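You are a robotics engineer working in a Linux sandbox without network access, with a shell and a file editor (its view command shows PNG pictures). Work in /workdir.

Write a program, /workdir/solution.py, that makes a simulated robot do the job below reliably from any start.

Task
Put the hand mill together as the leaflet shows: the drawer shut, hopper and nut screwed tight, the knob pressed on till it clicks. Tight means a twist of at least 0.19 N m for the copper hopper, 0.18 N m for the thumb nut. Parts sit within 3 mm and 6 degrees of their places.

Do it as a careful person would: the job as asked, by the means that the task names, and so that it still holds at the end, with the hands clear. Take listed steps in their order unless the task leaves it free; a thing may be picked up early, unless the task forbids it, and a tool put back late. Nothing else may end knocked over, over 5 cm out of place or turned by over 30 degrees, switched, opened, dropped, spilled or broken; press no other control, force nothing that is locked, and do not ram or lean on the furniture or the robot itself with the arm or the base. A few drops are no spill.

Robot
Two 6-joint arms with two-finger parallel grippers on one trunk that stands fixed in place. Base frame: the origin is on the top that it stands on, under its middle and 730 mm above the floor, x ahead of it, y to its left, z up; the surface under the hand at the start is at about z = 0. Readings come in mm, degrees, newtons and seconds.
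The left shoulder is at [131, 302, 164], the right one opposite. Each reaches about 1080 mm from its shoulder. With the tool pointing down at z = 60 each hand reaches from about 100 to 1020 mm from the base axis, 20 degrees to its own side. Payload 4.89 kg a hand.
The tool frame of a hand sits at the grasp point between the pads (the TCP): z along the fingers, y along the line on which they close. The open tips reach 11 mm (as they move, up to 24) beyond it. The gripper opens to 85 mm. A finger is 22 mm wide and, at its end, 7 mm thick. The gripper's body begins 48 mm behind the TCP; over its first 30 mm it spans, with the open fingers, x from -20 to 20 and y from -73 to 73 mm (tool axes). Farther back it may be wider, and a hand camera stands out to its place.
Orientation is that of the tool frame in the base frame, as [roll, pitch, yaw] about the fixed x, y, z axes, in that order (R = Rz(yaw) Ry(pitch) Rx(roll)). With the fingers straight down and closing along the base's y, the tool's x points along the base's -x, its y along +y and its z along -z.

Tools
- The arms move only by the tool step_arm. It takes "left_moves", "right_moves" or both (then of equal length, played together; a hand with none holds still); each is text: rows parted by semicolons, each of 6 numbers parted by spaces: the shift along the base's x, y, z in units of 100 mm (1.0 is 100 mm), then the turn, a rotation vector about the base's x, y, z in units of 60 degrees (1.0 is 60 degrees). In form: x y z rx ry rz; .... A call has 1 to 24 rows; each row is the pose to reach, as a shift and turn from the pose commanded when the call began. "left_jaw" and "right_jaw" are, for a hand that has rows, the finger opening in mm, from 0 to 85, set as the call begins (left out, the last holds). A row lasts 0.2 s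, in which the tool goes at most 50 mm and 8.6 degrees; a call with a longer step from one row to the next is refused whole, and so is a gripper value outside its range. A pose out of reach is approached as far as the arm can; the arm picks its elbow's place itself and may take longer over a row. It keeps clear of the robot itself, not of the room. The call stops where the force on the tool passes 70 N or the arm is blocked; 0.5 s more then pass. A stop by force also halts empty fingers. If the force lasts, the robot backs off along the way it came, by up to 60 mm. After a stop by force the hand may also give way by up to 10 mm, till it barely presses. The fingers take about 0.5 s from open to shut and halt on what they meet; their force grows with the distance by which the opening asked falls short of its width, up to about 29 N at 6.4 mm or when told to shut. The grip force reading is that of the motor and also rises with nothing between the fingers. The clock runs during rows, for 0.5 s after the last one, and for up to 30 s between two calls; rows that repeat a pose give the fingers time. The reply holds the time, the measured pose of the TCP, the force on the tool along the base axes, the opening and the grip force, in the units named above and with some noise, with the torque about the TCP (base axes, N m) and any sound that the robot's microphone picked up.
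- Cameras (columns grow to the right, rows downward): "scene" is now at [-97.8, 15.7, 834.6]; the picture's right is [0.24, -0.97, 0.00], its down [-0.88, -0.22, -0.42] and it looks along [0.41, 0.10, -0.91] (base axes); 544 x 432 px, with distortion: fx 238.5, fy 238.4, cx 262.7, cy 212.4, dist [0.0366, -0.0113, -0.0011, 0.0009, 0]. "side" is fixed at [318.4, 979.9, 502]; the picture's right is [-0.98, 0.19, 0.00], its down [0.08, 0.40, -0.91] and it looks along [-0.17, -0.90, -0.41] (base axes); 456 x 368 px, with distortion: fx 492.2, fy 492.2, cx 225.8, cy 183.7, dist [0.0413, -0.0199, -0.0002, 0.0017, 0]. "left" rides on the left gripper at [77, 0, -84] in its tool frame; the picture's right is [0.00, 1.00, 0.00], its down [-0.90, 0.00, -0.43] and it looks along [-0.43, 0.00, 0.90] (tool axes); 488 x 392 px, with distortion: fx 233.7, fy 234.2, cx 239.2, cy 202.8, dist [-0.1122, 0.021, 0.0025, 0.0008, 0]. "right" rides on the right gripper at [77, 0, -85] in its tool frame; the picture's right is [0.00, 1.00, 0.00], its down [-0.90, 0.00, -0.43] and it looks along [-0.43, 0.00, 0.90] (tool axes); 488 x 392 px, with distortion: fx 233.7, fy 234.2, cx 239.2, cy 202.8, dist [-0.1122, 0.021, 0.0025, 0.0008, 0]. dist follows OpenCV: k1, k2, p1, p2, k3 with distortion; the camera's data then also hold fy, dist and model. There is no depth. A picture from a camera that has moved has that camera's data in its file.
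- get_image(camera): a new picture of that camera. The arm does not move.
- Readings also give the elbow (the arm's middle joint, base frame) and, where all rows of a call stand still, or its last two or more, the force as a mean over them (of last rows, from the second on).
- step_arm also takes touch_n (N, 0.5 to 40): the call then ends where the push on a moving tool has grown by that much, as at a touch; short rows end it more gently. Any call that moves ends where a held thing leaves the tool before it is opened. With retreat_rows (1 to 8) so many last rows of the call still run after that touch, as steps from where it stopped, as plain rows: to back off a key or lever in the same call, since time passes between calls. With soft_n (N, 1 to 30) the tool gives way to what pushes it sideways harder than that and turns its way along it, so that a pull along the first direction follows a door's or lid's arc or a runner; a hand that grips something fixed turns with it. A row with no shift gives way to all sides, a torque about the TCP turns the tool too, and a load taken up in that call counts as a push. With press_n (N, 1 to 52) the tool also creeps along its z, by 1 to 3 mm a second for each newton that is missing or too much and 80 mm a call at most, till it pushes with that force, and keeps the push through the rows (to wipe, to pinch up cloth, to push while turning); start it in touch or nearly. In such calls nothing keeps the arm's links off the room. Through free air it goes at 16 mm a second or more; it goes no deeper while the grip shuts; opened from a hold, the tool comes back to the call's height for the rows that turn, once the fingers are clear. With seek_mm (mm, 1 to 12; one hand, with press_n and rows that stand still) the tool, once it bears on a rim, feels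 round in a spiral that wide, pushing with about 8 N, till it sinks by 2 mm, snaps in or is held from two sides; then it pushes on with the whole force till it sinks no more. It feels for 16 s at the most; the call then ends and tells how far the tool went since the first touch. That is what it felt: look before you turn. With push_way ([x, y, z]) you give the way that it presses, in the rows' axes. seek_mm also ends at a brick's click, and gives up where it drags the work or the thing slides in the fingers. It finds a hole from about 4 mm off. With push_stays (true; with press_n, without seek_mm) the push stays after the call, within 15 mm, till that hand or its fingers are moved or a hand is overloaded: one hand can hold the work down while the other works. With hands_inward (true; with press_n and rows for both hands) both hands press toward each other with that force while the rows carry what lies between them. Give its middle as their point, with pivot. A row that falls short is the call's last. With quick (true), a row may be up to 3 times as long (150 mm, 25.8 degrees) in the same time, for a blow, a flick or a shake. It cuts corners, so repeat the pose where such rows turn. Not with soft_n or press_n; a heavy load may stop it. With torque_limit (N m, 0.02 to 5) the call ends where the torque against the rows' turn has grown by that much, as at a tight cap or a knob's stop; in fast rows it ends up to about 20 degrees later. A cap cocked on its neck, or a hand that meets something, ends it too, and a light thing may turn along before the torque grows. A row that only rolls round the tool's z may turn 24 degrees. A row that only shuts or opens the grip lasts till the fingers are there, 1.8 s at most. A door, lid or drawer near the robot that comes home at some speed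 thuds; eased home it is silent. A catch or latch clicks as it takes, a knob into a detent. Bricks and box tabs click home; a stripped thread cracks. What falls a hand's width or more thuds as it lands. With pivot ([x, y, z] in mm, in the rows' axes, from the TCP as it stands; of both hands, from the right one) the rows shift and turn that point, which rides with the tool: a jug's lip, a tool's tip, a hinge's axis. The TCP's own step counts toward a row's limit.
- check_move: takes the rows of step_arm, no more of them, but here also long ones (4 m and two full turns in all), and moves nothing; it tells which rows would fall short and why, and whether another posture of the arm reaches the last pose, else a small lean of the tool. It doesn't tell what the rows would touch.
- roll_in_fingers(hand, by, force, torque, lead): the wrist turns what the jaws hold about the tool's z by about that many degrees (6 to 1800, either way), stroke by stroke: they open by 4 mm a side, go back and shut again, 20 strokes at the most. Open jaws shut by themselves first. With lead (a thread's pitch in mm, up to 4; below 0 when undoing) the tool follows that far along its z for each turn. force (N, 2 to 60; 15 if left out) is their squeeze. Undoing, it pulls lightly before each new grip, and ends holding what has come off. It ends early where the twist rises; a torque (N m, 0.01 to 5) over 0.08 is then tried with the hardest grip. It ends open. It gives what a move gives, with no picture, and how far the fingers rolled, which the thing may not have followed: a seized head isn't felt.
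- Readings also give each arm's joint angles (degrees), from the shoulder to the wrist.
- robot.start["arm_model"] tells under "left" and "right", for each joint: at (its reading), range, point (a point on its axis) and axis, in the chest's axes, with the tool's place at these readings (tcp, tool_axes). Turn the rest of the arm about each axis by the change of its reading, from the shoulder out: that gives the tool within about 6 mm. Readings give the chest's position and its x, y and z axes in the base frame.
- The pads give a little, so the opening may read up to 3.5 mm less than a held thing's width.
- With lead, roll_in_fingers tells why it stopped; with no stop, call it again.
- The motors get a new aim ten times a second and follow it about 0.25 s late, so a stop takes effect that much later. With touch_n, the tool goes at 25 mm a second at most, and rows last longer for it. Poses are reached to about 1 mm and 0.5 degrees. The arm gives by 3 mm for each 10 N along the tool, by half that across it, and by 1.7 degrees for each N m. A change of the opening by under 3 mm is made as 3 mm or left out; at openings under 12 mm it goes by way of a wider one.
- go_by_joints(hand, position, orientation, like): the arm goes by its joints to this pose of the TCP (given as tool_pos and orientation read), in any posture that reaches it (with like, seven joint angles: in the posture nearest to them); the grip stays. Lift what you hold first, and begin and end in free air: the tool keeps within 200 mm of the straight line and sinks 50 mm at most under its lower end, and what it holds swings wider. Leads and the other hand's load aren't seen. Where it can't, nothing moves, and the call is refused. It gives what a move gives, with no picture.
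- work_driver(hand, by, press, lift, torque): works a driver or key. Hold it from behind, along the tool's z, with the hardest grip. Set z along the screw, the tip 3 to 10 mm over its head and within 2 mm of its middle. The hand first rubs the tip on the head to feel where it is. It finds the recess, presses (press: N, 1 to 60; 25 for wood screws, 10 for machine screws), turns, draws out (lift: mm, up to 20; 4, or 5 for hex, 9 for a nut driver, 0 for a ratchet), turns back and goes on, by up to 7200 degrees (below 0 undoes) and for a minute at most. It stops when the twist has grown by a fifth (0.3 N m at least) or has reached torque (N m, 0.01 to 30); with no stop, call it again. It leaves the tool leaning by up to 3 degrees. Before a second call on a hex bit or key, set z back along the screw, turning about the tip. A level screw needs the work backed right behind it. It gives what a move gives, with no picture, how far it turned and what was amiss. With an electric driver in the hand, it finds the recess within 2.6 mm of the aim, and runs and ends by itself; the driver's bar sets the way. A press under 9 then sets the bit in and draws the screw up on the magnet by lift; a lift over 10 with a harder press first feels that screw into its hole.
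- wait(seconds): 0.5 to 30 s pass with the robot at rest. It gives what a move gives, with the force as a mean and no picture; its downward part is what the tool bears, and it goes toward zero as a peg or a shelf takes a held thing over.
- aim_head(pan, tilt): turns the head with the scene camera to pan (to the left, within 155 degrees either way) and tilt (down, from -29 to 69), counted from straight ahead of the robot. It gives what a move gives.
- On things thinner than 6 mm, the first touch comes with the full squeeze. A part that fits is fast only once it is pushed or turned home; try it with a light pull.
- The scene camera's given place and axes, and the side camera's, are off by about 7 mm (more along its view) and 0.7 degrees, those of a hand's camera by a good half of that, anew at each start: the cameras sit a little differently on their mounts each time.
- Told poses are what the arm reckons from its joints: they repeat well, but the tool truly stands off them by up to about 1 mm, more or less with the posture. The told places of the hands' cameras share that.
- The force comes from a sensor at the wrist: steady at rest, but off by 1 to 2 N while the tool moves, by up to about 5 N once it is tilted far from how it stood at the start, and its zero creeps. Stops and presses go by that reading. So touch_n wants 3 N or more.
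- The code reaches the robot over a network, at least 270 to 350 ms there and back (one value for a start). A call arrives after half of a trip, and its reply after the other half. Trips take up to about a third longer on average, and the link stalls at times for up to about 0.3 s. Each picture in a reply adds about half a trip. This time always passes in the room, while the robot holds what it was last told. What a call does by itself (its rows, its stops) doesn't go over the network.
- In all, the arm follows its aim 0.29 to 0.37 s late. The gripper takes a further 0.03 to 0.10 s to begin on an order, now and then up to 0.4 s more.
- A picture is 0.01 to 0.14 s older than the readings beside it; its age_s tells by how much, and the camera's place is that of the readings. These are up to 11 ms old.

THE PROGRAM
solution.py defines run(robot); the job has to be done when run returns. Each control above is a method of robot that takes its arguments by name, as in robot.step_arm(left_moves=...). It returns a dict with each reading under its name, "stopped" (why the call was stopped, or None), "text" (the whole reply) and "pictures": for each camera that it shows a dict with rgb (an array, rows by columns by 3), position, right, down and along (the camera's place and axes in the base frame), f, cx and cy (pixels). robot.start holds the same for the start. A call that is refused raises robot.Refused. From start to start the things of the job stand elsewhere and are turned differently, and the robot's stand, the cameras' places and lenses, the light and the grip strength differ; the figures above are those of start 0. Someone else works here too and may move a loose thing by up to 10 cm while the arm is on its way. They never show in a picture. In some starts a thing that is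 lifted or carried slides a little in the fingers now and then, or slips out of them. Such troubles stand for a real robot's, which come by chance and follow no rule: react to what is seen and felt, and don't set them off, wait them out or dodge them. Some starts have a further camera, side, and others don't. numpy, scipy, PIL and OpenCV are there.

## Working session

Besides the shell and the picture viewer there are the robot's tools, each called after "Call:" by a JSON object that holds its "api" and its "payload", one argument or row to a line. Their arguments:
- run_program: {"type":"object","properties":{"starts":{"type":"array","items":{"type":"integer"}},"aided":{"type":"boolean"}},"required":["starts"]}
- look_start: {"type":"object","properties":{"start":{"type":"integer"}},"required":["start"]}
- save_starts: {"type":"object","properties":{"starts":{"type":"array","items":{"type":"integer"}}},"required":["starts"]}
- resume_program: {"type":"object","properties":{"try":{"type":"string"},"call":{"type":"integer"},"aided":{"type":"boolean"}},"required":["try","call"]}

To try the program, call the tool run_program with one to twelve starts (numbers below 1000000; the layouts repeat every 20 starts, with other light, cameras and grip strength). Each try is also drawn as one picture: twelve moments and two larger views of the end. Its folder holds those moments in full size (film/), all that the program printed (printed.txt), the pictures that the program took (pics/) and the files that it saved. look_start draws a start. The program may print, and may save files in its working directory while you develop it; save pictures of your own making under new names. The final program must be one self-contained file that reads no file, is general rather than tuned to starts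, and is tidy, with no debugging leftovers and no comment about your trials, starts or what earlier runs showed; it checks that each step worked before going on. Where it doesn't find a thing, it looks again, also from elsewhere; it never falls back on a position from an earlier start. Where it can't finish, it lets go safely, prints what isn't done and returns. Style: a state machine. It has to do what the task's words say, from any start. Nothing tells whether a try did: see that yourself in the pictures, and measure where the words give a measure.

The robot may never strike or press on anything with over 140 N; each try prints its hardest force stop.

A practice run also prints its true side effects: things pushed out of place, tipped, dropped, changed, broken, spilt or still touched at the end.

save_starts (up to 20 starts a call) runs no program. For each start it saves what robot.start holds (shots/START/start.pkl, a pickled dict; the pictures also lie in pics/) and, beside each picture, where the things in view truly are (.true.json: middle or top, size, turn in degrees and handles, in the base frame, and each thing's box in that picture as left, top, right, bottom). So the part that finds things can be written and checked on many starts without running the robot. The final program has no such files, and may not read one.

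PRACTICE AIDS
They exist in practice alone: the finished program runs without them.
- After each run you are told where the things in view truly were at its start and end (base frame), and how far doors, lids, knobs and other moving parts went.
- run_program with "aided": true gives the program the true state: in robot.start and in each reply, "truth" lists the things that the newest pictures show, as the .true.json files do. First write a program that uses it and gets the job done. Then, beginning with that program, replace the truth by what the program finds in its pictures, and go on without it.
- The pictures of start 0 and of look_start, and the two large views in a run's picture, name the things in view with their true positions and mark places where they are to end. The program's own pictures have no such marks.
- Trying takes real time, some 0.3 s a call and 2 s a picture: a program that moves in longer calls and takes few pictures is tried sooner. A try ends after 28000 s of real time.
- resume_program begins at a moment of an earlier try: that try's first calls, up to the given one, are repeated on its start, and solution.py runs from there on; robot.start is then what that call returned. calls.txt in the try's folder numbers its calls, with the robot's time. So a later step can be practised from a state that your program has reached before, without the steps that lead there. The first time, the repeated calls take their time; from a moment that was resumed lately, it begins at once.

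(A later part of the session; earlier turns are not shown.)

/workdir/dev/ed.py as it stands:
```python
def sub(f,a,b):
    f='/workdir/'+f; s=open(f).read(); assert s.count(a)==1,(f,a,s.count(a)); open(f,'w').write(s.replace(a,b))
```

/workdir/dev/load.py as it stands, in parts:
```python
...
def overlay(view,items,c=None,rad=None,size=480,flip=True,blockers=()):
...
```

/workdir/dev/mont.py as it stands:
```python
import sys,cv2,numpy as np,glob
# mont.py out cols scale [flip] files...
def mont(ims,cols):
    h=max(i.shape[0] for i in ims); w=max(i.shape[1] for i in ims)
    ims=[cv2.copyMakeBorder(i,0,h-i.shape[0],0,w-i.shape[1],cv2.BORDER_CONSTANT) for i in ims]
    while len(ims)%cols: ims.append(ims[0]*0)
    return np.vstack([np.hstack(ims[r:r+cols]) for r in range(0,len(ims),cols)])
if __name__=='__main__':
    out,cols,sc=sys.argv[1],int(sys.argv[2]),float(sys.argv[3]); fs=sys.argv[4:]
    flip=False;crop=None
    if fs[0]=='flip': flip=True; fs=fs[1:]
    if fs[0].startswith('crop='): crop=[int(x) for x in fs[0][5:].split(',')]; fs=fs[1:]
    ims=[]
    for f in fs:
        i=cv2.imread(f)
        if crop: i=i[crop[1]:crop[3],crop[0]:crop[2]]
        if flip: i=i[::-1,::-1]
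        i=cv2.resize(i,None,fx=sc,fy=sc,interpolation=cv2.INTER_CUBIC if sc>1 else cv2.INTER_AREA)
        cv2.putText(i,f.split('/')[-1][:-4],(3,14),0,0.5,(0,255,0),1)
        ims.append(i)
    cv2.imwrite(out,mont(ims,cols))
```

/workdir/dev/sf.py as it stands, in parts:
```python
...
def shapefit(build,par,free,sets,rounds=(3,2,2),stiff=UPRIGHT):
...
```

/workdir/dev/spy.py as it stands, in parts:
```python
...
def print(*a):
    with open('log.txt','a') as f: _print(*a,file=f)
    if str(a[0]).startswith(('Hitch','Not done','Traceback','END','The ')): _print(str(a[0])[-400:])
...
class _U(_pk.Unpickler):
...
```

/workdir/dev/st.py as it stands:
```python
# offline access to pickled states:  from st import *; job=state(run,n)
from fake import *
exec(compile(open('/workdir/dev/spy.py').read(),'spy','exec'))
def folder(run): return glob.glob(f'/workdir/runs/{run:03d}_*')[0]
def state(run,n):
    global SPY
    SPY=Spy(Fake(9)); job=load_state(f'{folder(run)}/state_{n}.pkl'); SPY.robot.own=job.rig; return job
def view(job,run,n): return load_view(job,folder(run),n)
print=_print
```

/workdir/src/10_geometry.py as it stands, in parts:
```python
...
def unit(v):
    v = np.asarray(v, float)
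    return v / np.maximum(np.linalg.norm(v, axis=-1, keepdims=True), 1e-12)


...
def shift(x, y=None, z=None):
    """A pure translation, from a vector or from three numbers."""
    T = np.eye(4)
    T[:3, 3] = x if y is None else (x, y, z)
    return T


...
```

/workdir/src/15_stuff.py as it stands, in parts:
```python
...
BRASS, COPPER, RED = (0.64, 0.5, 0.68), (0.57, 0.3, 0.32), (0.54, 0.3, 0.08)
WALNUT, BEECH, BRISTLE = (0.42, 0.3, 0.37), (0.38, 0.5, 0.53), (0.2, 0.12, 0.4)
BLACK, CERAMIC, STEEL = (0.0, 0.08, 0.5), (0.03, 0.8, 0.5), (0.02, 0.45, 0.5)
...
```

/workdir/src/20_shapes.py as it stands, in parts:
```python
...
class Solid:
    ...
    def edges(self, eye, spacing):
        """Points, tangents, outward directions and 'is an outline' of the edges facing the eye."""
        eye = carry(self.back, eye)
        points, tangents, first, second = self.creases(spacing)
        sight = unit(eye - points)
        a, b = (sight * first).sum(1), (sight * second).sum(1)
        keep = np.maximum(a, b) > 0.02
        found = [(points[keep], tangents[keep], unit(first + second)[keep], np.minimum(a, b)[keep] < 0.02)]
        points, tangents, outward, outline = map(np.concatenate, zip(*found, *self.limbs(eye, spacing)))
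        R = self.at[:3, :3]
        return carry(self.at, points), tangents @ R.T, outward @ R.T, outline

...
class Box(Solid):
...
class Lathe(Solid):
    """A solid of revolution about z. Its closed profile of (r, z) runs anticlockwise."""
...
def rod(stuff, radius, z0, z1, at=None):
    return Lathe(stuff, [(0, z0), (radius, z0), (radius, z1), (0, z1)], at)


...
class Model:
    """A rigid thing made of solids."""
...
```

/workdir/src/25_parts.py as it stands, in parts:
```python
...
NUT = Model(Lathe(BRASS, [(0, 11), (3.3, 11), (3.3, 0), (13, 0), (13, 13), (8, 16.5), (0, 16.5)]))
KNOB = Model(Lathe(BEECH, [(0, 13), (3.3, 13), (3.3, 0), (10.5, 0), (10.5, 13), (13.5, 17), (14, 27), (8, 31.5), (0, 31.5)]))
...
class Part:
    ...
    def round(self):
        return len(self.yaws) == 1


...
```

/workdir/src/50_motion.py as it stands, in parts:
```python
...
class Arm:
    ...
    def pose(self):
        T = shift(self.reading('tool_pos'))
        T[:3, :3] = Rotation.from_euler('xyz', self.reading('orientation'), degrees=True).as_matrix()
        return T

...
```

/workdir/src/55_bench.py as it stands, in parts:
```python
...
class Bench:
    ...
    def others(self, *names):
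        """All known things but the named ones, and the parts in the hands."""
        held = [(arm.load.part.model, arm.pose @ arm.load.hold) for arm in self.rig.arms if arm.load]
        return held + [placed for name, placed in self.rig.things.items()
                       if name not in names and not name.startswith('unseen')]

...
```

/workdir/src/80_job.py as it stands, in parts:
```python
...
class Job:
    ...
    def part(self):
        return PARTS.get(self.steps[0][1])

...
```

```bash
cd /workdir; echo $PYTHONPATH; grep -v "^      #.*jaw': 0.0" runs/040*/log.txt | sed -n '1,30p;110,330p' | cut -c1-190
```

```text
[SURVEY None] #0 t 0 cpu 0
    #4 board [297.3, 57.9, 0.0] err [0.6, 4.0, -0.2] tilt 0/0 yaw 0.2 [0.58, 0.58, 0.59, 0.68, 0.67, 0.67]
    #27 calib left [-1.0, -1.5, -5.8] [-0.3, -0.1, 0.1] err [0.0, 0.0, -0.2] tilt 0/0 yaw -0.1 sc 0.67 0.67 0.77
    #47 calib right [-6.0, 3.9, -4.2] [0.1, -0.0, 0.0] err [0.2, -0.0, -0.2] tilt 0/0 yaw -0.1 sc 0.78
    leaflets ['leaflet -1', 'leaflet 1'] [0.86, 0.86, 0.86, 0.8, 0.8, 0.8]
    search {'drawer': 0.78, 'crank': 0.63, 'hopper': 0.65, 'brush': 0.67, 'lid': 0.82, 'ring': 0.65, 'knob': 0.6, 'collar': 0.66, 'nut': 0.61, 'spindle': 0.6}
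    #47 note drawer [252.6, 200.1, 29.4] err [0.6, 0.1, -0.6] tilt 0/0 yaw 0.1 sc 0.63 0.60 0.60
    #47 note crank [295.2, -122.8, 22.5] err [0.2, 0.2, -0.5] tilt 0/0 yaw 0.0 sc 
    #47 note hopper [380.2, 200.0, 42.0] err [0.2, 0.0, 0.0] tilt 0/0 sc 
    #47 note brush [240.2, -218.2, 49.5] err [0.2, -0.2, -1.5] tilt 0/0 sc 
    #47 note lid [358.9, -136.6, 20.9] err [-0.1, 0.4, -0.1] tilt 0/0 sc 
    #47 note ring [385.1, 334.2, 24.0] err [0.1, 0.2, 0.0] tilt 0/0 sc 
    #47 note knob [173.1, -60.7, 27.7] err [0.1, 0.3, -0.3] tilt 0/0 sc 
    #47 note collar [187.3, -238.8, 16.7] err [0.3, 0.2, -0.3] tilt 0/0 sc 
    #47 note nut [272.1, -258.8, 20.2] err [0.1, 0.2, -0.8] tilt 0/0 sc 
    #47 note spindle [238.2, 336.0, 67.0] err [0.2, -0.0, 0.0] tilt 0/0 sc 
Done: find everything
[TAKE drawer] #47 t 108 cpu 19
    plan ('drawer', 'left', 'lean', 0, 'open', 78, '')
    #51 refit drawer True err [0.4, 0.1, -0.6] tilt 0/0 yaw -0.1 sc 0.83
    #57 take True gap 55.9
[SET drawer] #57 t 147 cpu 20
    #63 load drawer moved [0.5, 0.2] err [0.6, -0.4, -0.3] tilt 0/0 yaw -0.5 sc 0.68 0.68
    #63 mill left True [314.2, 49.7] -89.8 err [-0.8, -0.3, -0.2] tilt 0/0 yaw 0.2 sc 0.71
    bring spin 0.0 lean 0 gap 55.9
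    #73 feel short -1.6
    #73 note drawer [257.6, 49.3, 42.1] seated off 39.4
[CHECK drawer] #75 t 179 cpu 20
    #76 mill left True [314.9, 49.9] -90.0 err [-0.1, -0.1, -0.2] tilt 0/0 yaw 0.0 sc 0.74
    #76 note drawer [258.2, 49.5, 42.1] seated off 39.4 err [1.2, 0.5, 0.1] tilt 0/0 yaw 0.3 sc 0.58 0.58 0.56
    #213 mill right True [315.1, 50.5] -90.0 err [0.1, 0.5, -0.2] tilt 0/0 yaw -0.0 sc 0.77
    #213 note lid [315.3, 50.1, 143.0] seated off 0.4 err [0.3, 0.1, 0.0] tilt 0/0 sc 0.58 0.61 0.61
Done: put the lid in
[TAKE collar] #213 t 500 cpu 35
    plan ('collar', 'right', 'lean', 10, 'open', 53.8, '')
    #215 refit collar True err [0.4, 0.2, -0.3] tilt 0/0 sc 0.82
    #221 take True gap 31.3
[SET collar] #221 t 516 cpu 36
    #227 load collar moved [0.1, 0.2] err [-0.1, -0.2, -0.4] tilt 0/0 sc 0.53 0.54
    #227 mill right True [314.9, 49.9] -90.0 err [-0.1, -0.1, -0.2] tilt 0/0 yaw -0.0 sc 0.77
    bring spin 135.0 lean 10 gap 31.3
    #239 feel short -0.8
    #239 note collar [315.0, 50.1, 158.0] seated off 0.8
[CHECK collar] #241 t 547 cpu 37
    #242 mill right True [314.9, 50.0] -90.0 err [-0.1, -0.0, -0.2] tilt 0/0 yaw -0.0 sc 0.78
    #242 note collar [315.0, 50.2, 158.0] seated off 0.8 err [0.0, 0.2, -1.0] tilt 0/0 sc 0.62 0.63 0.61
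Done: put the collar in
[TAKE crank] #242 t 547 cpu 37
    plan ('crank', 'right', 'lean', 0, 'open', 44, '')
    #245 refit crank True err [-0.0, -0.1, -0.5] tilt 0/0 yaw -0.1 sc 0.73
      #251 step_arm right {} at [294.8, -85.5, 94.7] F [-0.1, 0.1, -0.3]: stopped in row 6 (right hand): the held thing left the tool; the comma | stopped in row 6 (right hand): the held thi
Hitch: the crank slipped out of the fingers
[RECOVER crank] #251 t 565 cpu 38
[FIND crank] #251 t 565 cpu 38
    search {'crank': 0.64}
    #257 note crank [296.0, -111.9, 22.5] err [-0.0, 0.1, -0.5] tilt 0/0 yaw -0.2 sc 0.64 0.41 0.39
[TAKE crank] #257 t 578 cpu 40
    plan ('crank', 'right', 'lean', 0, 'open', 44, '')
    #260 refit crank True err [0.0, -0.4, -0.5] tilt 0/0 yaw -0.3 sc 0.74
    #266 take True gap 22.1
[SET crank] #266 t 600 cpu 41
    #272 load crank moved [0.3, 0.4] err [0.3, -0.7, 2.4] tilt 0/4 yaw -0.4 sc 0.64 0.74
    #272 mill right True [315.1, 49.5] -90.0 err [0.1, -0.5, -0.2] tilt 0/0 yaw -0.0 sc 0.78
    bring spin 150.0141225422974 lean 0 gap 22.1
      #283 step_arm right {'touch_n': 4} at [315.0, 49.6, 197.4] F [-0.2, -0.5, 1.3]: stopped in row 12 (right hand): the force on the tool changed by as mu | 
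    #283 feel short 8.7
      #293 step_arm right {'touch_n': 4} at [314.6, 49.2, 191.1] F [-0.1, -0.1, 0.8]: stopped in row 4 (right hand): the force on the tool changed by as muc | 
    #293 feel short 2.4
    #295 note crank [334.7, 82.5, 177.6] seated off 3.5
[CHECK crank] #297 t 652 cpu 42
    #298 mill right True [315.2, 49.5] -90.1 err [0.2, -0.4, -0.2] tilt 0/0 yaw -0.1 sc 0.77
    #298 note crank [335.8, 83.0, 170.3] seated off 1.6 err [-0.2, -0.0, -1.7] tilt 8/8 yaw -0.6 sc 0.43 0.41 0.41
Done: put the crank in
[TAKE nut] #298 t 652 cpu 43
    plan ('nut', 'right', 'lean', 0, 'open', 48, '')
    #305 note nut [272.4, -259.3, 20.2] err [0.4, -0.3, -0.8] tilt 0/0 sc 0.50 0.63 0.64
[TAKE nut] #305 t 671 cpu 45
    plan ('nut', 'right', 'lean', 0, 'open', 40, '')
    #307 refit nut True err [0.3, -0.3, -0.8] tilt 0/0 sc 0.63
    #313 take True gap 25.5
[SET nut] #313 t 691 cpu 46
    #319 load nut moved [0.0, 0.0] err [-0.1, 0.8, -0.3] tilt 0/0 sc 0.34 0.37
    #319 mill right True [315.0, 49.8] -90.0 err [0.0, -0.2, -0.2] tilt 0/0 yaw 0.0 sc 0.75
    bring spin 135.0 lean 0 gap 25.5
      #329 step_arm right {'touch_n': 4} at [315.3, 50.1, 204.5] F [0.4, 0.1, 0.2]: stopped in row 7 (right hand): the force on the tool changed by as muc | 
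    #329 feel short -0.5
    #329 note nut [315.2, 50.1, 186.2] seated off 5.5
[CHECK nut] #331 t 716 cpu 46
    #332 mill right True [314.8, 49.8] -90.0 err [-0.2, -0.2, -0.2] tilt 0/0 yaw 0.0 sc 0.75
    #332 note nut [314.9, 50.1, 186.2] seated off 5.5 err [-0.1, 0.1, -0.8] tilt 0/0 sc 0.39 0.36 0.37
Done: put the nut in
[TIGHTEN nut] #332 t 716 cpu 47
    #335 mill left True [314.9, 50.0] -90.1 err [-0.1, -0.0, -0.2] tilt 0/0 yaw -0.1 sc 0.64
    #335 note crank [335.0, 83.7, 170.7] seated off 1.6 err [1.0, 0.7, -1.3] tilt 7/7 yaw 0.2 sc 0.34 0.31 0.28
    #342 mill right True [313.8, 50.3] -90.0 err [-1.2, 0.3, -0.2] tilt 0/0 yaw 0.0 sc 0.76
    #342 note nut [313.9, 50.5, 186.2] seated off 5.4 err [-1.1, 0.5, -0.8] tilt 0/0 sc 0.29 0.29 0.29
      #347 roll_in_fingers right {'by': 1000, 'lead': 1, 'torque': 0.25} at [314.0, 49.7, 201.1] F [0.7, -0.2, -0.6]: None | fingers rolled: 1000.0 / strokes: 7
      #348 roll_in_fingers right {'by': 1000, 'lead': 1, 'torque': 0.25} at [314.6, 49.5, 198.2] F [0.9, 0.8, -0.3]: None | fingers rolled: 950.0 / strokes: 6
      #349 roll_in_fingers right {'by': 1000, 'lead': 1, 'torque': 0.25} at [314.6, 50.5, 198.0] F [0.3, -0.1, -0.4]: the twist at the wrist rose to the torque asked for | fingers rolled: 23
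    #349 note nut [313.8, 50.3, 181.1] seated off 0.4
    #355 mill left True [315.3, 50.7] -90.0 err [0.3, 0.7, -0.2] tilt 0/0 yaw -0.0 sc 0.65
    #355 note nut [315.2, 50.8, 180.0] seated off 0.8 err [0.2, 0.8, -1.0] tilt 0/0 sc 0.55 0.55 0.40
Done: screw the nut tight on the held crank
[AIM crank] #355 t 915 cpu 49
    #356 mill left True [315.3, 50.7] -90.0 err [0.3, 0.7, -0.2] tilt 0/0 yaw -0.0 sc 0.65
    #356 note crank [334.5, 83.4, 175.7] seated off 1.5 err [0.5, 0.4, 1.7] tilt 0/0 yaw 0.6 sc 0.32 0.22 0.22
    #358 mill left True [314.9, 50.3] -90.0 err [-0.1, 0.3, -0.2] tilt 0/0 yaw 0.0 sc 0.79
    #358 note crank [334.3, 83.3, 174.4] seated off 1.5 err [0.3, 0.3, 0.4] tilt 2/0 yaw 0.4 sc 0.67 0.62 0.61
    #364 note crank [345.8, 27.6, 174.4] seated off 1.5
[AIM crank] #366 t 940 cpu 52
    #367 mill left True [315.2, 50.1] -90.0 err [0.2, 0.1, -0.2] tilt 0/0 yaw 0.0 sc 0.75
    #367 note crank [346.4, 27.6, 173.9] seated off 1.5 err [0.4, -0.4, -0.1] tilt 2/0 yaw 0.2 sc 0.64 0.66 0.67
    #369 mill left True [315.3, 50.2] -90.0 err [0.3, 0.2, -0.2] tilt 0/0 yaw 0.0 sc 0.75
    #369 note crank [346.4, 27.7, 174.0] seated off 1.5 err [0.4, -0.3, -0.0] tilt 2/0 yaw 0.3 sc 0.64 0.66 0.66
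    #378 note crank [315.1, 11.8, 174.0] seated off 1.5
[AIM crank] #380 t 964 cpu 54
    #381 mill left True [315.1, 49.8] -89.9 err [0.1, -0.2, -0.2] tilt 0/0 yaw 0.1 sc 0.74
    #381 note crank [314.9, 11.1, 172.9] seated off 1.4 err [-0.1, 0.1, -1.1] tilt 4/0 yaw -0.1 sc 0.51 0.51 0.54
Done: turn the crank to its place
[TAKE knob] #381 t 964 cpu 55
    plan ('knob', 'right', 'lean', 0, 'open', 50, '')
    #384 refit knob True err [-0.0, -0.3, -0.3] tilt 0/0 sc 0.74
    #390 take True gap 27.6
[SET knob] #390 t 984 cpu 56
    #396 load knob moved [0.0, 0.1] err [0.6, -0.3, -0.2] tilt 0/1 sc 0.31 0.31
    #396 mill right True [315.5, 50.5] -90.0 err [0.5, 0.5, -0.2] tilt 0/0 yaw 0.0 sc 0.76
    #396 NOT in mill crank sc 0.00 0.14 0.13
Hitch: the crank is not to be seen
[RECOVER knob] #396 t 992 cpu 57
    #402 load knob moved [0.1, 0.1] err [0.3, 0.1, -0.2] tilt 0/1 sc 0.65 0.65
    bring spin None lean 0 gap 27.6
      #407 step_arm right {'touch_n': 4} at [318.2, -129.4, 45.2] F [0.2, 0.3, 0.0]: stopped in row 6 (right hand): the force on the tool changed by as muc | 
    #407 feel short -0.1
    #407 note knob [318.2, -129.3, 27.6]
[FIND knob] #409 t 1013 cpu 58
    search {'knob': 0.77}
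    #416 note knob [318.0, -128.8, 27.7] err [0.0, 0.2, -0.3] tilt 0/0 sc 0.78 0.77
[TAKE knob] #416 t 1029 cpu 58
    plan ('knob', 'right', 'lean', 0, 'open', 50, '')
    #418 refit knob True err [0.0, -0.2, -0.3] tilt 0/0 sc 0.76
    #424 take True gap 27.1
[SET knob] #424 t 1046 cpu 59
    #430 load knob moved [0.1, 0.1] err [0.5, -0.5, -1.1] tilt 0/1 sc 0.27 0.29
    #430 mill right True [315.4, 50.3] -90.1 err [0.4, 0.3, -0.2] tilt 0/0 yaw -0.1 sc 0.77
    #430 NOT in mill crank sc 0.01 0.08 0.09
Hitch: the crank is not to be seen
[RECOVER knob] #430 t 1053 cpu 60
    #436 load knob moved [0.1, 0.3] err [0.3, -0.2, -0.6] tilt 0/1 sc 0.64 0.65
    bring spin None lean 0 gap 27.1
      #441 step_arm right {'touch_n': 4} at [318.8, -129.3, 44.9] F [0.6, -0.2, 0.1]: stopped in row 6 (right hand): the force on the tool changed by as muc | 
    #441 feel short -0.4
    #441 note knob [318.9, -129.2, 27.4]
[FIND knob] #443 t 1074 cpu 60
    search {'knob': 0.78}
    #450 note knob [318.7, -129.2, 27.7] err [-0.3, -0.2, -0.3] tilt 0/0 sc 0.78 0.78
[TAKE knob] #450 t 1091 cpu 61
    plan ('knob', 'right', 'lean', 0, 'open', 50, '')
    #452 refit knob True err [-0.4, -0.4, -0.3] tilt 0/0 sc 0.79
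    #458 take True gap 27.1
[SET knob] #458 t 1107 cpu 61
    #464 load knob moved [0.1, 0.0] err [0.3, -0.6, 0.5] tilt 0/0 sc 0.27 0.28
    #464 mill right True [315.3, 50.6] -90.1 err [0.3, 0.6, -0.2] tilt 0/0 yaw -0.1 sc 0.76
    #464 NOT in mill crank sc 0.01 0.11 0.11
Hitch: the crank is not to be seen
[RECOVER knob] #464 t 1114 cpu 62
    #470 load knob moved [0.1, 0.0] err [-0.2, -0.5, -0.2] tilt 0/0 sc 0.65 0.66
    bring spin None lean 0 gap 27.1
      #475 step_arm right {'touch_n': 4} at [318.6, -129.9, 46.0] F [1.1, -0.4, 0.2]: stopped in row 6 (right hand): the force on the tool changed by as muc | 
    #475 feel short 0.7
    #475 note knob [318.8, -129.8, 28.4]
[FIND knob] #477 t 1135 cpu 63
    search {'knob': 0.77}
    #484 note knob [318.9, -129.8, 27.7] err [-0.1, 0.2, -0.3] tilt 0/0 sc 0.76 0.77
[TAKE knob] #484 t 1152 cpu 64
    plan ('knob', 'right', 'lean', 0, 'open', 50, '')
    #486 refit knob True err [-0.4, 0.5, -0.3] tilt 0/0 sc 0.76
    #492 take True gap 27.6
[SET knob] #492 t 1167 cpu 64
    #498 load knob moved [0.1, 0.0] err [-0.7, -0.4, 0.3] tilt 0/1 sc 0.30 0.32
    #498 mill right True [315.0, 50.2] -90.1 err [-0.0, 0.2, -0.2] tilt 0/0 yaw -0.1 sc 0.76
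    #498 note crank [314.9, 11.6, 182.8] seated off 13.1 err [-0.1, 0.6, 8.8] tilt 6/0 yaw -0.1 sc 0.02 0.12 0.12
    bring spin 180.0 lean 0 gap 27.6
      #509 step_arm right {'touch_n': 4} at [315.0, -29.8, 206.7] F [0.6, 0.0, 0.4]: stopped in row 12 (right hand): the force on the tool changed by as mu | 
    #509 feel short 0.8
    #509 note knob [314.9, -29.7, 189.1] seated off 0.9
[CHECK knob] #511 t 1195 cpu 65
    #512 mill right True [315.3, 50.6] -90.1 err [0.3, 0.6, -0.2] tilt 0/0 yaw -0.1 sc 0.67
    #512 NOT in mill knob sc 0.15 0.09 0.07
    #519 mill right True [314.7, 49.7] -90.0 err [-0.3, -0.3, -0.2] tilt 0/0 yaw -0.0 sc 0.72
    #519 note knob [314.7, -28.3, 189.3] seated off 2.1 err [-0.3, -0.3, -0.7] tilt 1/0 sc 0.44 0.44 0.20
Done: put the knob in
[PRESS knob] #519 t 1213 cpu 66
    #521 mill right True [315.0, 50.1] -90.1 err [-0.0, 0.1, -0.2] tilt 0/0 yaw -0.1 sc 0.71
    #521 note crank [317.0, 11.5, 182.8] seated off 13.1 err [2.0, -0.5, 8.8] tilt 6/0 yaw 3.0 sc 0.27 0.32 0.33
    #521 note knob [315.0, -27.9, 189.3] seated off 4.7 err [0.0, 0.1, -0.7] tilt 1/0 sc 0.08 0.29 0.29
      #526 step_arm right {'touch_n': 4} at [319.6, -30.2, 229.1] F [0.3, -0.6, 0.6]: stopped in row 7 (right hand): the force on the tool changed by as muc | 
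    #526 feel short -3.3
      #528 step_arm right {'press_n': 20} at [320.1, -30.4, 226.1] F [0.6, -5.7, 19.4]: None | heard: snap
    #531 mill right True [315.0, 50.5] -90.0 err [0.0, 0.5, -0.2] tilt 0/0 yaw -0.0 sc 0.70
    #531 note knob [315.2, -27.5, 189.4] seated off 4.7 err [0.2, -0.5, 0.4] tilt 1/0 sc 0.07 0.26 0.26
    #537 mill right True [315.0, 50.0] -90.0 err [-0.0, 0.0, -0.2] tilt 0/0 yaw -0.0 sc 0.73
    #537 note knob [315.0, -27.6, 189.3] seated off 4.8 err [0.0, -0.6, 0.3] tilt 1/0 sc 0.10 0.45 0.44
[PRESS knob] #537 t 1252 cpu 68
    #538 mill right True [314.8, 49.7] -89.9 err [-0.2, -0.3, -0.2] tilt 0/0 yaw 0.1 sc 0.76
    #538 note knob [315.1, -27.4, 187.4] seated off 4.8 err [0.1, -0.4, -1.6] tilt 2/0 sc 0.15 0.70 0.60
    #545 mill right True [315.2, 50.3] -90.1 err [0.2, 0.3, -0.2] tilt 0/0 yaw -0.1 sc 0.74
    #545 note knob [315.4, -26.9, 187.4] seated off 4.7 err [0.4, 0.1, -1.6] tilt 1/0 sc 0.21 0.50 0.50
[PRESS knob] #545 t 1273 cpu 69
    #546 mill right True [315.1, 49.8] -89.8 err [0.1, -0.2, -0.2] tilt 0/0 yaw 0.2 sc 0.74
    #546 note knob [315.6, -27.2, 187.4] seated off 4.8 err [0.6, -0.2, -1.6] tilt 2/0 sc 0.09 0.70 0.69
    #553 mill right True [315.1, 50.0] -90.0 err [0.1, 0.0, -0.2] tilt 0/0 yaw 0.0 sc 0.72
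    #553 note knob [315.3, -27.1, 187.4] seated off 4.8 err [0.3, -0.1, -1.6] tilt 1/0 sc 0.11 0.45 0.44
[PRESS knob] #553 t 1292 cpu 70
    #554 mill right True [315.3, 49.0] -90.0 err [0.3, -1.0, -0.2] tilt 0/0 yaw 0.0 sc 0.73
    #554 note knob [315.5, -28.1, 187.4] seated off 4.8 err [0.5, -1.1, -1.6] tilt 2/0 sc 0.10 0.70 0.69
    #561 mill right True [315.0, 49.8] -90.0 err [0.0, -0.2, -0.2] tilt 0/0 yaw -0.0 sc 0.73
    #561 note knob [315.3, -27.2, 187.5] seated off 4.8 err [0.3, -0.2, -1.5] tilt 2/0 sc 0.16 0.50 0.49
[PRESS knob] #561 t 1312 cpu 71
    #562 mill right True [315.4, 49.6] -90.0 err [0.4, -0.4, -0.2] tilt 0/0 yaw -0.0 sc 0.76
    #562 note knob [315.5, -27.3, 187.5] seated off 4.9 err [0.5, -0.3, -1.5] tilt 2/0 sc 0.09 0.70 0.70
    #569 mill right True [315.1, 50.1] -90.0 err [0.1, 0.1, -0.2] tilt 0/0 yaw -0.0 sc 0.72
    #569 note knob [315.3, -26.9, 187.5] seated off 4.8 err [0.3, 0.1, -1.5] tilt 2/0 sc 0.10 0.45 0.45
[PRESS knob] #569 t 1332 cpu 72
    #570 mill right True [315.0, 49.8] -89.9 err [0.0, -0.3, -0.2] tilt 0/0 yaw 0.1 sc 0.75
    #570 note knob [315.4, -27.2, 187.5] seated off 4.8 err [0.4, -0.2, -1.5] tilt 2/0 sc 0.10 0.70 0.69
    #577 mill right True [314.8, 50.1] -90.0 err [-0.2, 0.1, -0.2] tilt 0/0 yaw -0.0 sc 0.74
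    #577 note knob [315.2, -27.0, 187.6] seated off 4.7 err [0.2, 0.0, -1.4] tilt 2/0 sc 0.21 0.49 0.49
[PRESS knob] #577 t 1352 cpu 73
    #578 mill right True [314.9, 49.9] -89.9 err [-0.1, -0.1, -0.2] tilt 0/0 yaw 0.1 sc 0.75
    #578 note knob [315.4, -27.1, 187.6] seated off 4.8 err [0.4, -0.1, -1.4] tilt 2/0 sc 0.09 0.71 0.70
    #585 mill right True [315.1, 49.7] -90.0 err [0.1, -0.3, -0.2] tilt 0/0 yaw 0.0 sc 0.72
    #585 note knob [315.4, -27.4, 187.6] seated off 4.7 err [0.4, -0.4, -1.4] tilt 1/0 sc 0.17 0.48 0.47
[PRESS knob] #585 t 1371 cpu 74
    #586 mill right True [315.0, 49.3] -89.9 err [-0.0, -0.7, -0.2] tilt 0/0 yaw 0.1 sc 0.76
    #586 note knob [315.4, -27.6, 187.6] seated off 4.8 err [0.4, -0.6, -1.4] tilt 2/0 sc 0.09 0.70 0.69
    #593 mill right True [315.0, 50.2] -90.0 err [-0.0, 0.2, -0.2] tilt 0/0 yaw 0.0 sc 0.72
    #593 note knob [315.4, -26.8, 187.7] seated off 4.7 err [0.4, 0.2, -1.3] tilt 1/0 sc 0.12 0.45 0.44
[PRESS knob] #593 t 1390 cpu 74
    #594 mill right True [315.1, 50.1] -89.9 err [0.1, 0.1, -0.2] tilt 0/0 yaw 0.1 sc 0.75
    #594 note knob [315.5, -26.9, 187.7] seated off 4.8 err [0.5, 0.1, -1.3] tilt 1/0 sc 0.14 0.71 0.71
    #601 mill right True [314.9, 49.7] -90.1 err [-0.1, -0.3, -0.2] tilt 0/0 yaw -0.1 sc 0.73
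    #601 note knob [315.2, -27.3, 187.7] seated off 4.7 err [0.2, -0.3, -1.3] tilt 2/0 sc 0.22 0.52 0.51
[PRESS knob] #601 t 1411 cpu 75
    #602 mill right True [314.9, 49.3] -89.9 err [-0.1, -0.7, -0.2] tilt 0/0 yaw 0.1 sc 0.73
    #602 note knob [315.3, -27.5, 187.7] seated off 4.8 err [0.3, -0.5, -1.3] tilt 2/0 sc 0.09 0.68 0.67
    #609 mill right True [315.0, 50.2] -90.0 err [0.0, 0.2, -0.2] tilt 0/0 yaw -0.0 sc 0.72
    #609 note knob [315.4, -26.9, 187.7] seated off 4.7 err [0.4, 0.1, -1.3] tilt 1/0 sc 0.12 0.46 0.46
[PRESS knob] #609 t 1430 cpu 76
    #610 mill right True [315.1, 49.9] -89.8 err [0.1, -0.1, -0.2] tilt 0/0 yaw 0.2 sc 0.75
    #610 note knob [315.6, -27.1, 187.7] seated off 4.7 err [0.6, -0.1, -1.3] tilt 1/0 sc 0.10 0.71 0.70
    #617 mill right True [314.9, 49.5] -90.1 err [-0.1, -0.5, -0.2] tilt 0/0 yaw -0.1 sc 0.71
```

```bash
cd /workdir; ls -la --time-style=full-iso runs/040*/ | awk '{print $7,$9}' | grep -E "state_|view_" | sort | head -5; ls -la --time-style=full-iso runs/040*/ | awk '{print $7,$9}' | sort | tail -5; ls -ld --time-style=full-iso runs/034* | awk '{print $7,$9}'; head -20 runs/040*/calls.txt | cut -c1-150; nproc; ls runs/040*/pics | wc -l; du -sh runs; df -h /workdir | tail -1
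```

```text
03:49:54.602102190 state_0.pkl
03:49:58.637460999 view_3.pkl
03:49:59.371100576 view_4.pkl
03:50:06.582220556 view_7.pkl
03:50:09.729913148 view_9.pkl
04:28:27.812721702 state_641.pkl
04:28:34.406772419 log.txt
04:28:34.406772419 printed.txt
04:29:11.429740221 film
04:29:11.525740224 .
01:26:35.569339793 runs/034_start20
01:27:19.933341414 runs/034_start21
01:27:02.925340793 runs/034_start22
01:26:31.733339653 runs/034_start23
01:27:04.093340835 runs/034_start24
01:26:39.145339924 runs/034_start25
01:27:16.021341271 runs/034_start26
01:27:05.017265847 runs/034_start27
01:26:54.049340468 runs/034_start28
01:26:42.317340039 runs/034_start30
1 2.4 s step_arm
2 4.7 s step_arm
3 5.0 s get_image
4 5.6 s get_image
5 9.7 s step_arm
6 12.0 s step_arm
7 12.3 s get_image
8 16.3 s step_arm
9 16.6 s get_image
10 21.5 s step_arm
11 21.9 s get_image
12 27.0 s step_arm
13 30.7 s step_arm
14 31.0 s get_image
15 36.1 s step_arm
16 41.0 s step_arm
17 44.6 s step_arm
18 44.9 s get_image
19 48.4 s step_arm
20 48.7 s get_image
2
296
998M	runs
/dev/vda        252G  2.5G   79G   4% /
```

```bash
cd /workdir; cat > dev/timing.py <<'EOF'
import sys,os,glob,numpy as np
for d in sys.argv[1:]:
    calls=[l.split() for l in open(d+'/calls.txt')]
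    T=np.array([0]+[float(c[1]) for c in calls]); P=np.cumsum([0]+[c[3]=='get_image' for c in calls])
    rows=sorted((int(f.split('_')[-1][:-4]),os.path.getmtime(f)) for f in glob.glob(d+'/view_*.pkl'))
    n=np.array([r[0] for r in rows]); t=np.array([r[1] for r in rows])
    A=np.c_[np.diff(n),np.diff(T[n]),np.diff(P[n])]
    print(d,'total %.0f s'%(t[-1]-t[0]),'calls',n[-1],'robot',T[n[-1]],np.linalg.lstsq(A,np.diff(t),rcond=None)[0].round(2))
    for k in range(0,len(n)-8,8): print(n[k],'real %.0f robot %.0f'%(t[k+8]-t[k],T[n[k+8]]-T[n[k]]),end=' | ')
    print()
EOF
python3 dev/timing.py runs/040* runs/034_start20 runs/034_start21; ls -la --time-style=full-iso runs/034_start2[01]/ | awk '{print $7,$9}' | sort | head -30
```

```text
runs/040_start9 total 2309 s calls 641 robot 1509.3 [-1.29  2.77 -7.23]
3 real 39 robot 48 | 22 real 32 robot 40 | 40 real 130 robot 110 | 88 real 179 robot 122 | 158 real 322 robot 200 | 227 real 247 robot 127 | 298 real 108 robot 86 | 342 real 634 robot 254 | 396 real 109 robot 89 | 446 real 76 robot 71 | 484 real 118 robot 86 | 531 real 42 robot 37 | 546 real 44 robot 40 | 562 real 44 robot 39 | 578 real 42 robot 39 | 594 real 45 robot 40 | 610 real 47 robot 39 | 
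 
 
 
 
 
00:00:00.000000000 calls.txt
00:00:00.000000000 calls.txt
00:00:00.000000000 film.png
00:00:00.000000000 film.png
01:24:55.025037545 solution.py
01:25:34.360870000 solution.py
01:25:34.675772922 printed.txt
01:26:27.619829866 pics
01:26:27.625339503 printed.txt
01:26:27.633339503 shots.pkl
01:26:35.553339792 film
01:26:35.569339793 .
01:27:13.278390534 pics
01:27:13.293341172 shots.pkl
01:27:19.917341414 film
01:27:19.933341414 .
03:49:53.681654047 ..
03:49:53.681654047 ..Traceback (most recent call last):
  File "/workdir/dev/timing.py", line 7, in <module>
    A=np.c_[np.diff(n),np.diff(T[n]),np.diff(P[n])]
                               ~^^^
IndexError: arrays used as indices must be of integer (or boolean) type
```

```bash
cd /workdir/dev; cat sf.py load.py; python3 - <<'EOF'
import json,glob
for f in sorted(glob.glob('/workdir/shots/9/pics/*scene*.true.json')):
    d=json.load(open(f))
    for t in (d if isinstance(d,list) else d['things']): print({k:v for k,v in t.items() if k not in('box',)})
EOF
```

```text
from st import *
from scipy.spatial import cKDTree
from scipy.optimize import least_squares
def shapefit(build,par,free,sets,rounds=(3,2,2),stiff=UPRIGHT):
    "sets: list of [T,views,blockers]"
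    par=dict(par)
    for reach in rounds:
        m=build(**par); obs=[]
        for k,S in enumerate(sets):
            S[0]=T=fit(m,S[0],S[1],(reach,),stiffness=stiff,blockers=S[2])
            for v in S[1]:
                t=Trace(v,m,T,S[2])
                if len(t.points)<6: continue
                px,n,off,mer=t.matches(T,reach); obs.append((k,v,px+n*off[:,None],n,mer*np.sqrt(t.weight),carry(T,t.points)))
        N=2*len(sets)
        def res(x):
            mm=build(**{**par,**dict(zip(free,x[N:]))}); out=[]
            for k,v,q,n,w,P0 in obs:
                TT=shift(*x[2*k:2*k+2],0)@sets[k][0]
                P,Tg,_,_=map(np.concatenate,zip(*(s.edges(carry(inverse(TT),v.eye),0.5) for s in mm.solids)))
                P=carry(TT,P); Tg=Tg@TT[:3,:3].T; i=cKDTree(P).query(P0)[1]; Pn=P[i]+Tg[i]*((P0-P[i])*Tg[i]).sum(1)[:,None]
                out.append(((v.project(Pn)-q)*n).sum(1)*w)
            return np.concatenate(out+[0.3*(x[N:]-x0[N:])])
        x0=np.r_[np.zeros(N),[par[k] for k in free]]
        def jac(x):
            r=res(x); return np.array([(res(x+0.05*e)-r)/0.05 for e in np.eye(len(x))]).T
        r=least_squares(res,x0,jac,loss='soft_l1',f_scale=0.4,max_nfev=3)
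        par.update(zip(free,r.x[N:]))
        for k,S in enumerate(sets): S[0]=shift(*r.x[2*k:2*k+2],0)@S[0]
    m=build(**par)
    print({k:round(float(par[k]),2) for k in free},'score',[round(edge_score(m,S[0],S[1],S[2]),2) for S in sets])
    return par,m
import glob,sys,pickle,time,json
sys.path.insert(0,'/workdir/dev')
from mont import mont
for _f in sorted(glob.glob('/workdir/src/*.py')):
    exec(compile(open(_f).read(),_f,'exec'))
np.set_printoptions(precision=2,suppress=True,linewidth=160)
def overlay(view,items,c=None,rad=None,size=480,flip=True,blockers=()):
    img=np.uint8(np.clip(view.rgb[...,::-1],0,255))
    if c is None: c=carry(items[0][1],items[0][0].middle)
    if rad is None: rad=items[0][0].radius*1.15
    uv=view.project(np.array(c,float)); r=rad*view.focal[0]/norm(c-view.eye); s=size/(2*r)
    sg=-1 if flip else 1
    M=np.array([[sg*s,0,size/2-sg*s*uv[0]],[0,sg*s,size/2-sg*s*uv[1]]])
    out=cv2.warpAffine(img,M,(size,size),flags=cv2.INTER_CUBIC)
    for m,T in items:
        t=Trace(view,m,T,blockers)
        for p,w in zip(view.project(carry(T,t.points))@M[:,:2].T+M[:,2],t.weight):
            cv2.circle(out,tuple(np.int32(np.round(p*8))),9,(0,255,0) if w>0.9 else (255,255,0) if w>0.4 else (255,0,255),-1,cv2.LINE_AA,3)
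    return out
def true_pose(t,model):
    return shift(t['centre'])@turn(Z*t['yaw'])@shift(-model.middle)
{'name': 'hand mill stand', 'centre': [300.0, 50.0, 50.0], 'size': [160.0, 170.0, 76.0], 'yaw': -90.0, 'tilt': 0, 'foot_top_z': [12.0, 88.0]}
{'name': 'spice drawer', 'centre': [252.0, 200.0, 30.0], 'size': [62.0, 116.0, 35.0], 'yaw': -90.0, 'tilt': 0, 'foot_top_z': [12.0, 47.0]}
{'name': 'cone spindle', 'centre': [238.0, 336.0, 67.0], 'size': [32.0, 32.0, 110.0], 'yaw': -23.0, 'tilt': 0, 'foot_top_z': [12.0, 122.0]}
{'name': 'grinding ring', 'centre': [385.0, 334.0, 24.0], 'size': [45.0, 45.0, 24.0], 'yaw': 123.0, 'tilt': 0, 'foot_top_z': [12.0, 36.0]}
{'name': 'hopper lid', 'centre': [359.0, -137.0, 21.0], 'size': [58.0, 58.0, 18.0], 'yaw': -24.0, 'tilt': 0, 'foot_top_z': [12.0, 30.0]}
{'name': 'setting collar', 'centre': [187.0, -239.0, 17.0], 'size': [32.0, 32.0, 10.0], 'yaw': -16.0, 'tilt': 0, 'foot_top_z': [12.0, 22.0]}
{'name': 'mill crank', 'centre': [295.0, -123.0, 23.0], 'size': [98.0, 22.0, 21.0], 'yaw': -90.0, 'tilt': 0, 'foot_top_z': [12.0, 33.0]}
{'name': 'mill brush', 'centre': [240.0, -218.0, 51.0], 'size': [19.0, 19.0, 77.0], 'yaw': -90.0, 'tilt': 0, 'foot_top_z': [12.0, 89.0]}
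{'name': 'copper hopper', 'centre': [380.0, 200.0, 42.0], 'size': [58.0, 58.0, 60.0], 'yaw': -90.0, 'tilt': 0, 'foot_top_z': [12.0, 72.0]}
{'name': 'thumb nut', 'centre': [272.0, -259.0, 21.0], 'size': [26.0, 26.0, 17.0], 'yaw': 142.0, 'tilt': 0, 'foot_top_z': [12.0, 29.0]}
{'name': 'crank knob', 'centre': [173.0, -61.0, 28.0], 'size': [28.0, 28.0, 32.0], 'yaw': -4.0, 'tilt': 0, 'foot_top_z': [12.0, 44.0]}
{'name': 'lunch jar leaflet', 'centre': [577.0, 270.0, 133.0], 'size': [420.0, 193.0, 265.0], 'yaw': -90.0, 'tilt': 0, 'foot_top_z': [0.0, 265.0]}
{'name': 'hand mill leaflet', 'centre': [557.0, -235.0, 133.0], 'size': [420.0, 193.0, 265.0], 'yaw': -92.0, 'tilt': 0, 'foot_top_z': [0.0, 265.0]}
{'name': 'blue board', 'centre': [300.0, 50.0, 6.0], 'size': [620.0, 260.0, 12.0], 'yaw': -90.0, 'tilt': 0, 'foot_top_z': [0.0, 12.0]}
```

```bash
cd /workdir/dev; ls ../runs/040*/ | grep view_ | sed 's/view_//;s/.pkl//' | sort -n | tr '\n' ' '; cat > t30.py <<'EOF'
from st import *
job=state(40,416); b=job.bench
V=lambda n: view(job,40,n)
ims=[]
for n in (412,414,416,418): ims.append(overlay(V(n),[(KNOB,b.pose('knob'))],size=360))
j2=state(40,305)
for n in (300,303,305,307):
    try: ims.append(overlay(view(j2,40,n),[(NUT,j2.bench.pose('nut'))],size=360))
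    except Exception as e: print(n,e)
j3=state(40,545)
for n in (538,541,543,545):
    try: ims.append(overlay(view(j3,40,n),[(KNOB,j3.bench.pose('knob'))],c=(315,10,180),rad=70,size=360))
    except Exception as e: print(n,e)
while len(ims)%4: ims.append(ims[0]*0)
cv2.imwrite('/tmp/a.png',np.vstack([np.hstack(ims[k:k+4]) for k in range(0,len(ims),4)]))
EOF
python3 t30.py
```

```text
3 4 7 9 11 14 18 20 22 24 27 30 32 34 36 38 40 42 44 47 51 63 76 79 88 90 101 114 116 128 144 146 158 172 174 183 186 198 213 215 227 242 245 253 255 257 260 272 298 301 303 305 307 319 332 335 342 355 356 358 367 369 381 384 396 402 412 414 416 418 430 436 446 448 450 452 464 470 480 482 484 486 498 512 515 517 519 521 531 533 535 537 538 541 543 545 546 549 551 553 554 557 559 561 562 565 567 569 570 573 575 577 578 581 583 585 586 589 591 593 594 597 599 601 602 605 607 609 610 613 615 617 618 621 623 625 626 629 631 633 634 637 639 641 300 [Errno 2] No such file or directory: '/workdir/runs/040_start9/view_300.pkl'
```

View /tmp/a.png

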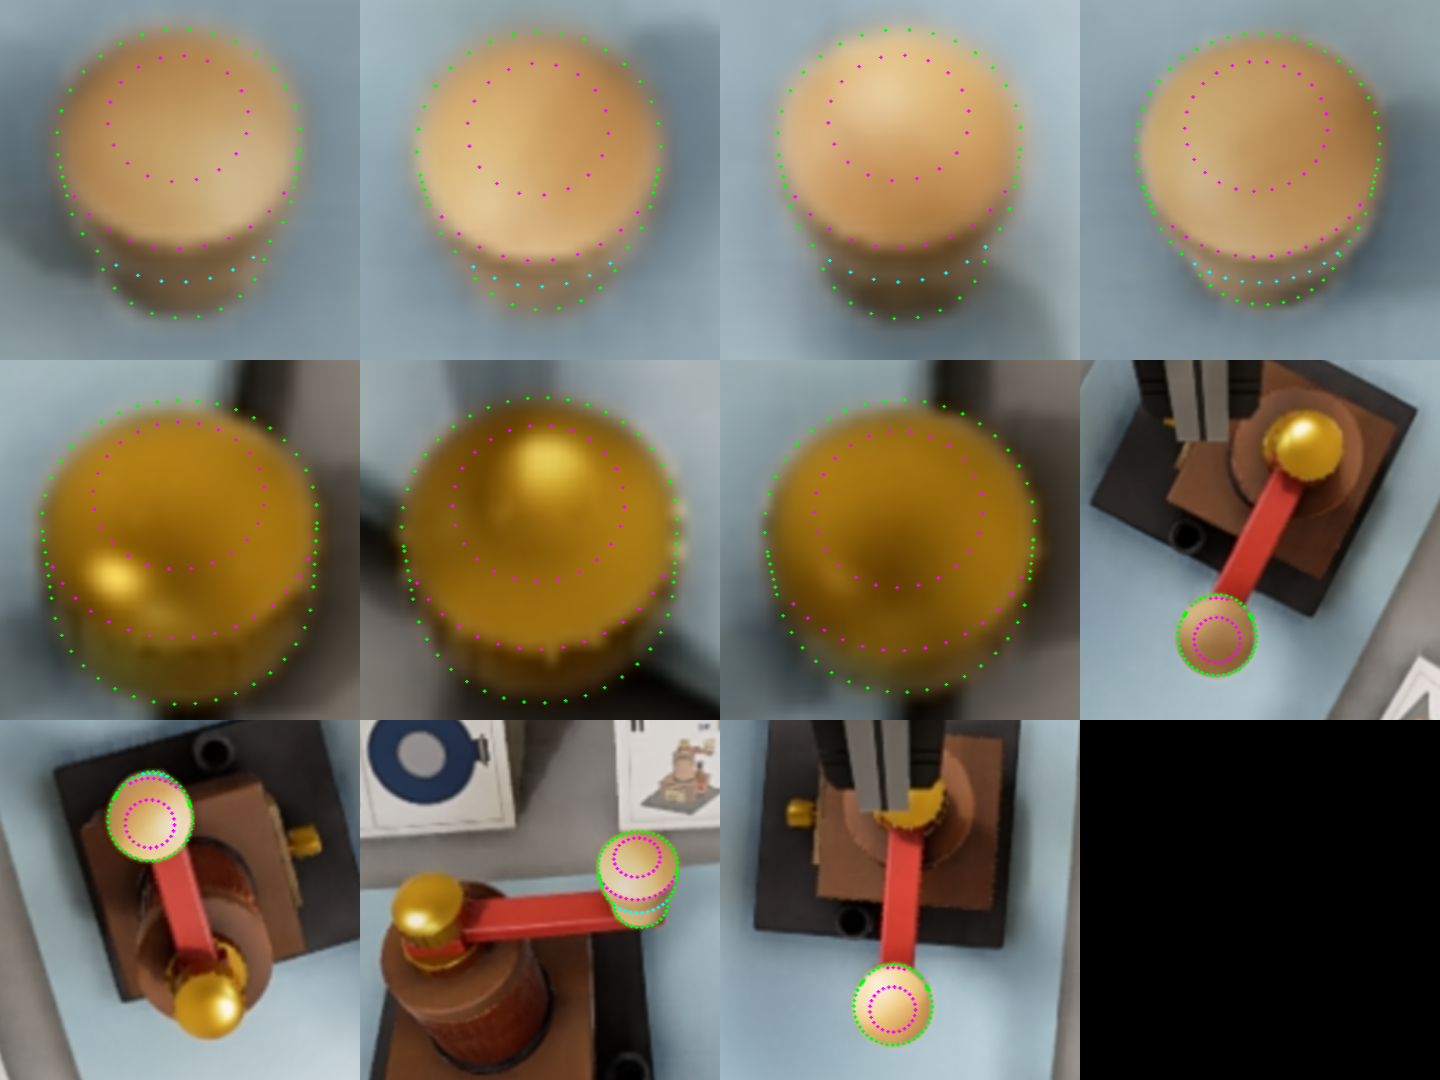

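```bash
cd /workdir/dev; python3 - <<'EOF'
from ed import sub
sub('src/20_shapes.py','''        keep = np.maximum(a, b) > 0.02
        found = [(points[keep], tangents[keep], unit(first + second)[keep], np.minimum(a, b)[keep] < 0.02)]
''','''        outline, sharp = np.minimum(a, b) < 0.02, (first * second).sum(1) < 0.8
        keep = (np.maximum(a, b) > 0.02) & (outline | sharp)
        found = [(points[keep], tangents[keep], unit(first + second)[keep], outline[keep])]
''')
EOF
cat > t31.py <<'EOF'
from sf import *
def S(run,n,name,views):
    job=state(run,n); b=job.bench
    return [b.pose(name),[view(job,run,k) for k in views],b.others(name)]
def inhand(run,n0,n):
    job=state(run,n0); load,pose,gap,t=_U(open(f'{folder(run)}/load_{n}.pkl','rb')).load()
    return [pose@load.hold,[view(job,run,n)],job.bench.others(load.part.name)]
def dome(r,h,top,k=1): return [(r*np.cos(a),h+(top-h)*np.sin(a)**k) for a in np.radians((25,50,72))]+[(0,top)]
def nut(r=13,h=12,r2=11,h2=14,r3=6,h3=16.3): return Model(Lathe(BRASS,[(0,11),(3.3,11),(3.3,0),(r,0),(r,h),(r2,h2),(r3,h3),(0,17)]))
sets=[S(40,305,'nut',(301,303,305,307)),inhand(40,305,319),S(40,545,'nut',(515,517,519,533,535,537,541,543,545))]
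sets[2][0][2,3]=172
print([s[0][:3,3] for s in sets])
par,mn=shapefit(nut,{},[],sets,rounds=(2,)) if 0 else shapefit(nut,dict(r=13,h=12,r2=11,h2=14,r3=6,h3=16.3),['r','h','r2','h2'],sets)
ims=[overlay(v,[(mn,s[0])],size=240,blockers=s[2]) for s in sets for v in s[1][:4]][:6]
def knob(r0=10.5,h0=13,r1=13.5,h1=17,r2=14,h2=26,r3=12,h3=29,r4=7,h4=31.3): return Model(Lathe(BEECH,[(0,13),(3.3,13),(3.3,0),(r0,0),(r0,h0),(r1,h1),(r2,h2),(r3,h3),(r4,h4),(0,32)]))
sets=[S(40,416,'knob',(412,414,416,418)),inhand(40,381,402),S(40,545,'knob',(533,535,537,541,543,545,538))]
sets[2][0]=shift(*sets[2][0][:2,3],172.5)
par,mk=shapefit(knob,dict(r0=10.5,h0=13,r1=13.5,h1=17,r2=14,h2=26,r3=12,h3=29),['r0','h0','r1','h1','r2','h2','r3','h3'],sets)
print('knob at',sets[2][0][:3,3],'stand',state(40,545).bench.pose('stand')[:3,3])
ims+=[overlay(v,[(mk,s[0])],size=240,blockers=s[2]) for s in sets for v in s[1][:2]]+[overlay(sets[2][1][4],[(mk,sets[2][0])],size=240)]
def crank(w=11,a=7,L=87,p=80,h=9,pr=3,ph=21,hole=4,ah=9,a0=0): return Model(Box(RED,(-w,-hole),(-w,w),(0,h)),Box(RED,(hole,w),(-w,w),(0,h)),Box(RED,(-hole,hole),(-w,-hole),(0,h)),Box(RED,(-hole,hole),(hole,w),(0,h)),Box(RED,(w,L),(-a,a),(a0,ah)),rod(STEEL,pr,ah,ph,shift(p,0,0)))
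sets=[S(40,257,'crank',(253,255,257,260)),S(40,242,'crank',(245,))]
par,mc=shapefit(crank,dict(w=11,a=7,L=87,p=80,h=9,pr=3,ph=21,hole=4,ah=9,a0=0),['w','a','L','p','h','pr','hole','ah','a0'],sets)
cv2.imwrite('/tmp/a.png',np.vstack([np.hstack(ims[:6]),np.hstack(ims[6:12]),np.hstack([overlay(v,[(mc,sets[0][0])],size=480) for v in sets[0][1][1:]])]))
EOF
sed -i 's/^from sf import \*/from sf import *\nfrom st import _U/' t31.py; export OMP_NUM_THREADS=1 OPENBLAS_NUM_THREADS=1; time python3 t31.py
```

```text
[array([ 272.47, -259.3 ,   12.  ]), array([314.97,  49.86, 202.49]), array([315.19,  50.32, 172.  ])]
{'r': 12.9, 'h': 11.79, 'r2': 10.89, 'h2': 14.39} score [np.float64(0.78), np.float64(0.47), np.float64(0.57)]
{'r0': 10.84, 'h0': 13.0, 'r1': 13.6, 'h1': 16.7, 'r2': 14.02, 'h2': 26.7, 'r3': 13.92, 'h3': 26.74} score [np.float64(0.84), np.float64(0.69), np.float64(0.56)]
knob at [315.29 -26.91 172.5 ] stand [315.25  50.29  12.  ]
{'w': 10.94, 'a': 6.92, 'L': 86.62, 'p': 77.95, 'h': 8.66, 'pr': 2.64, 'hole': 3.71, 'ah': 8.02, 'a0': 3.0} score [np.float64(0.73), np.float64(0.77)]
real	0m4.950s
user	0m4.625s
sys	0m0.235s
```

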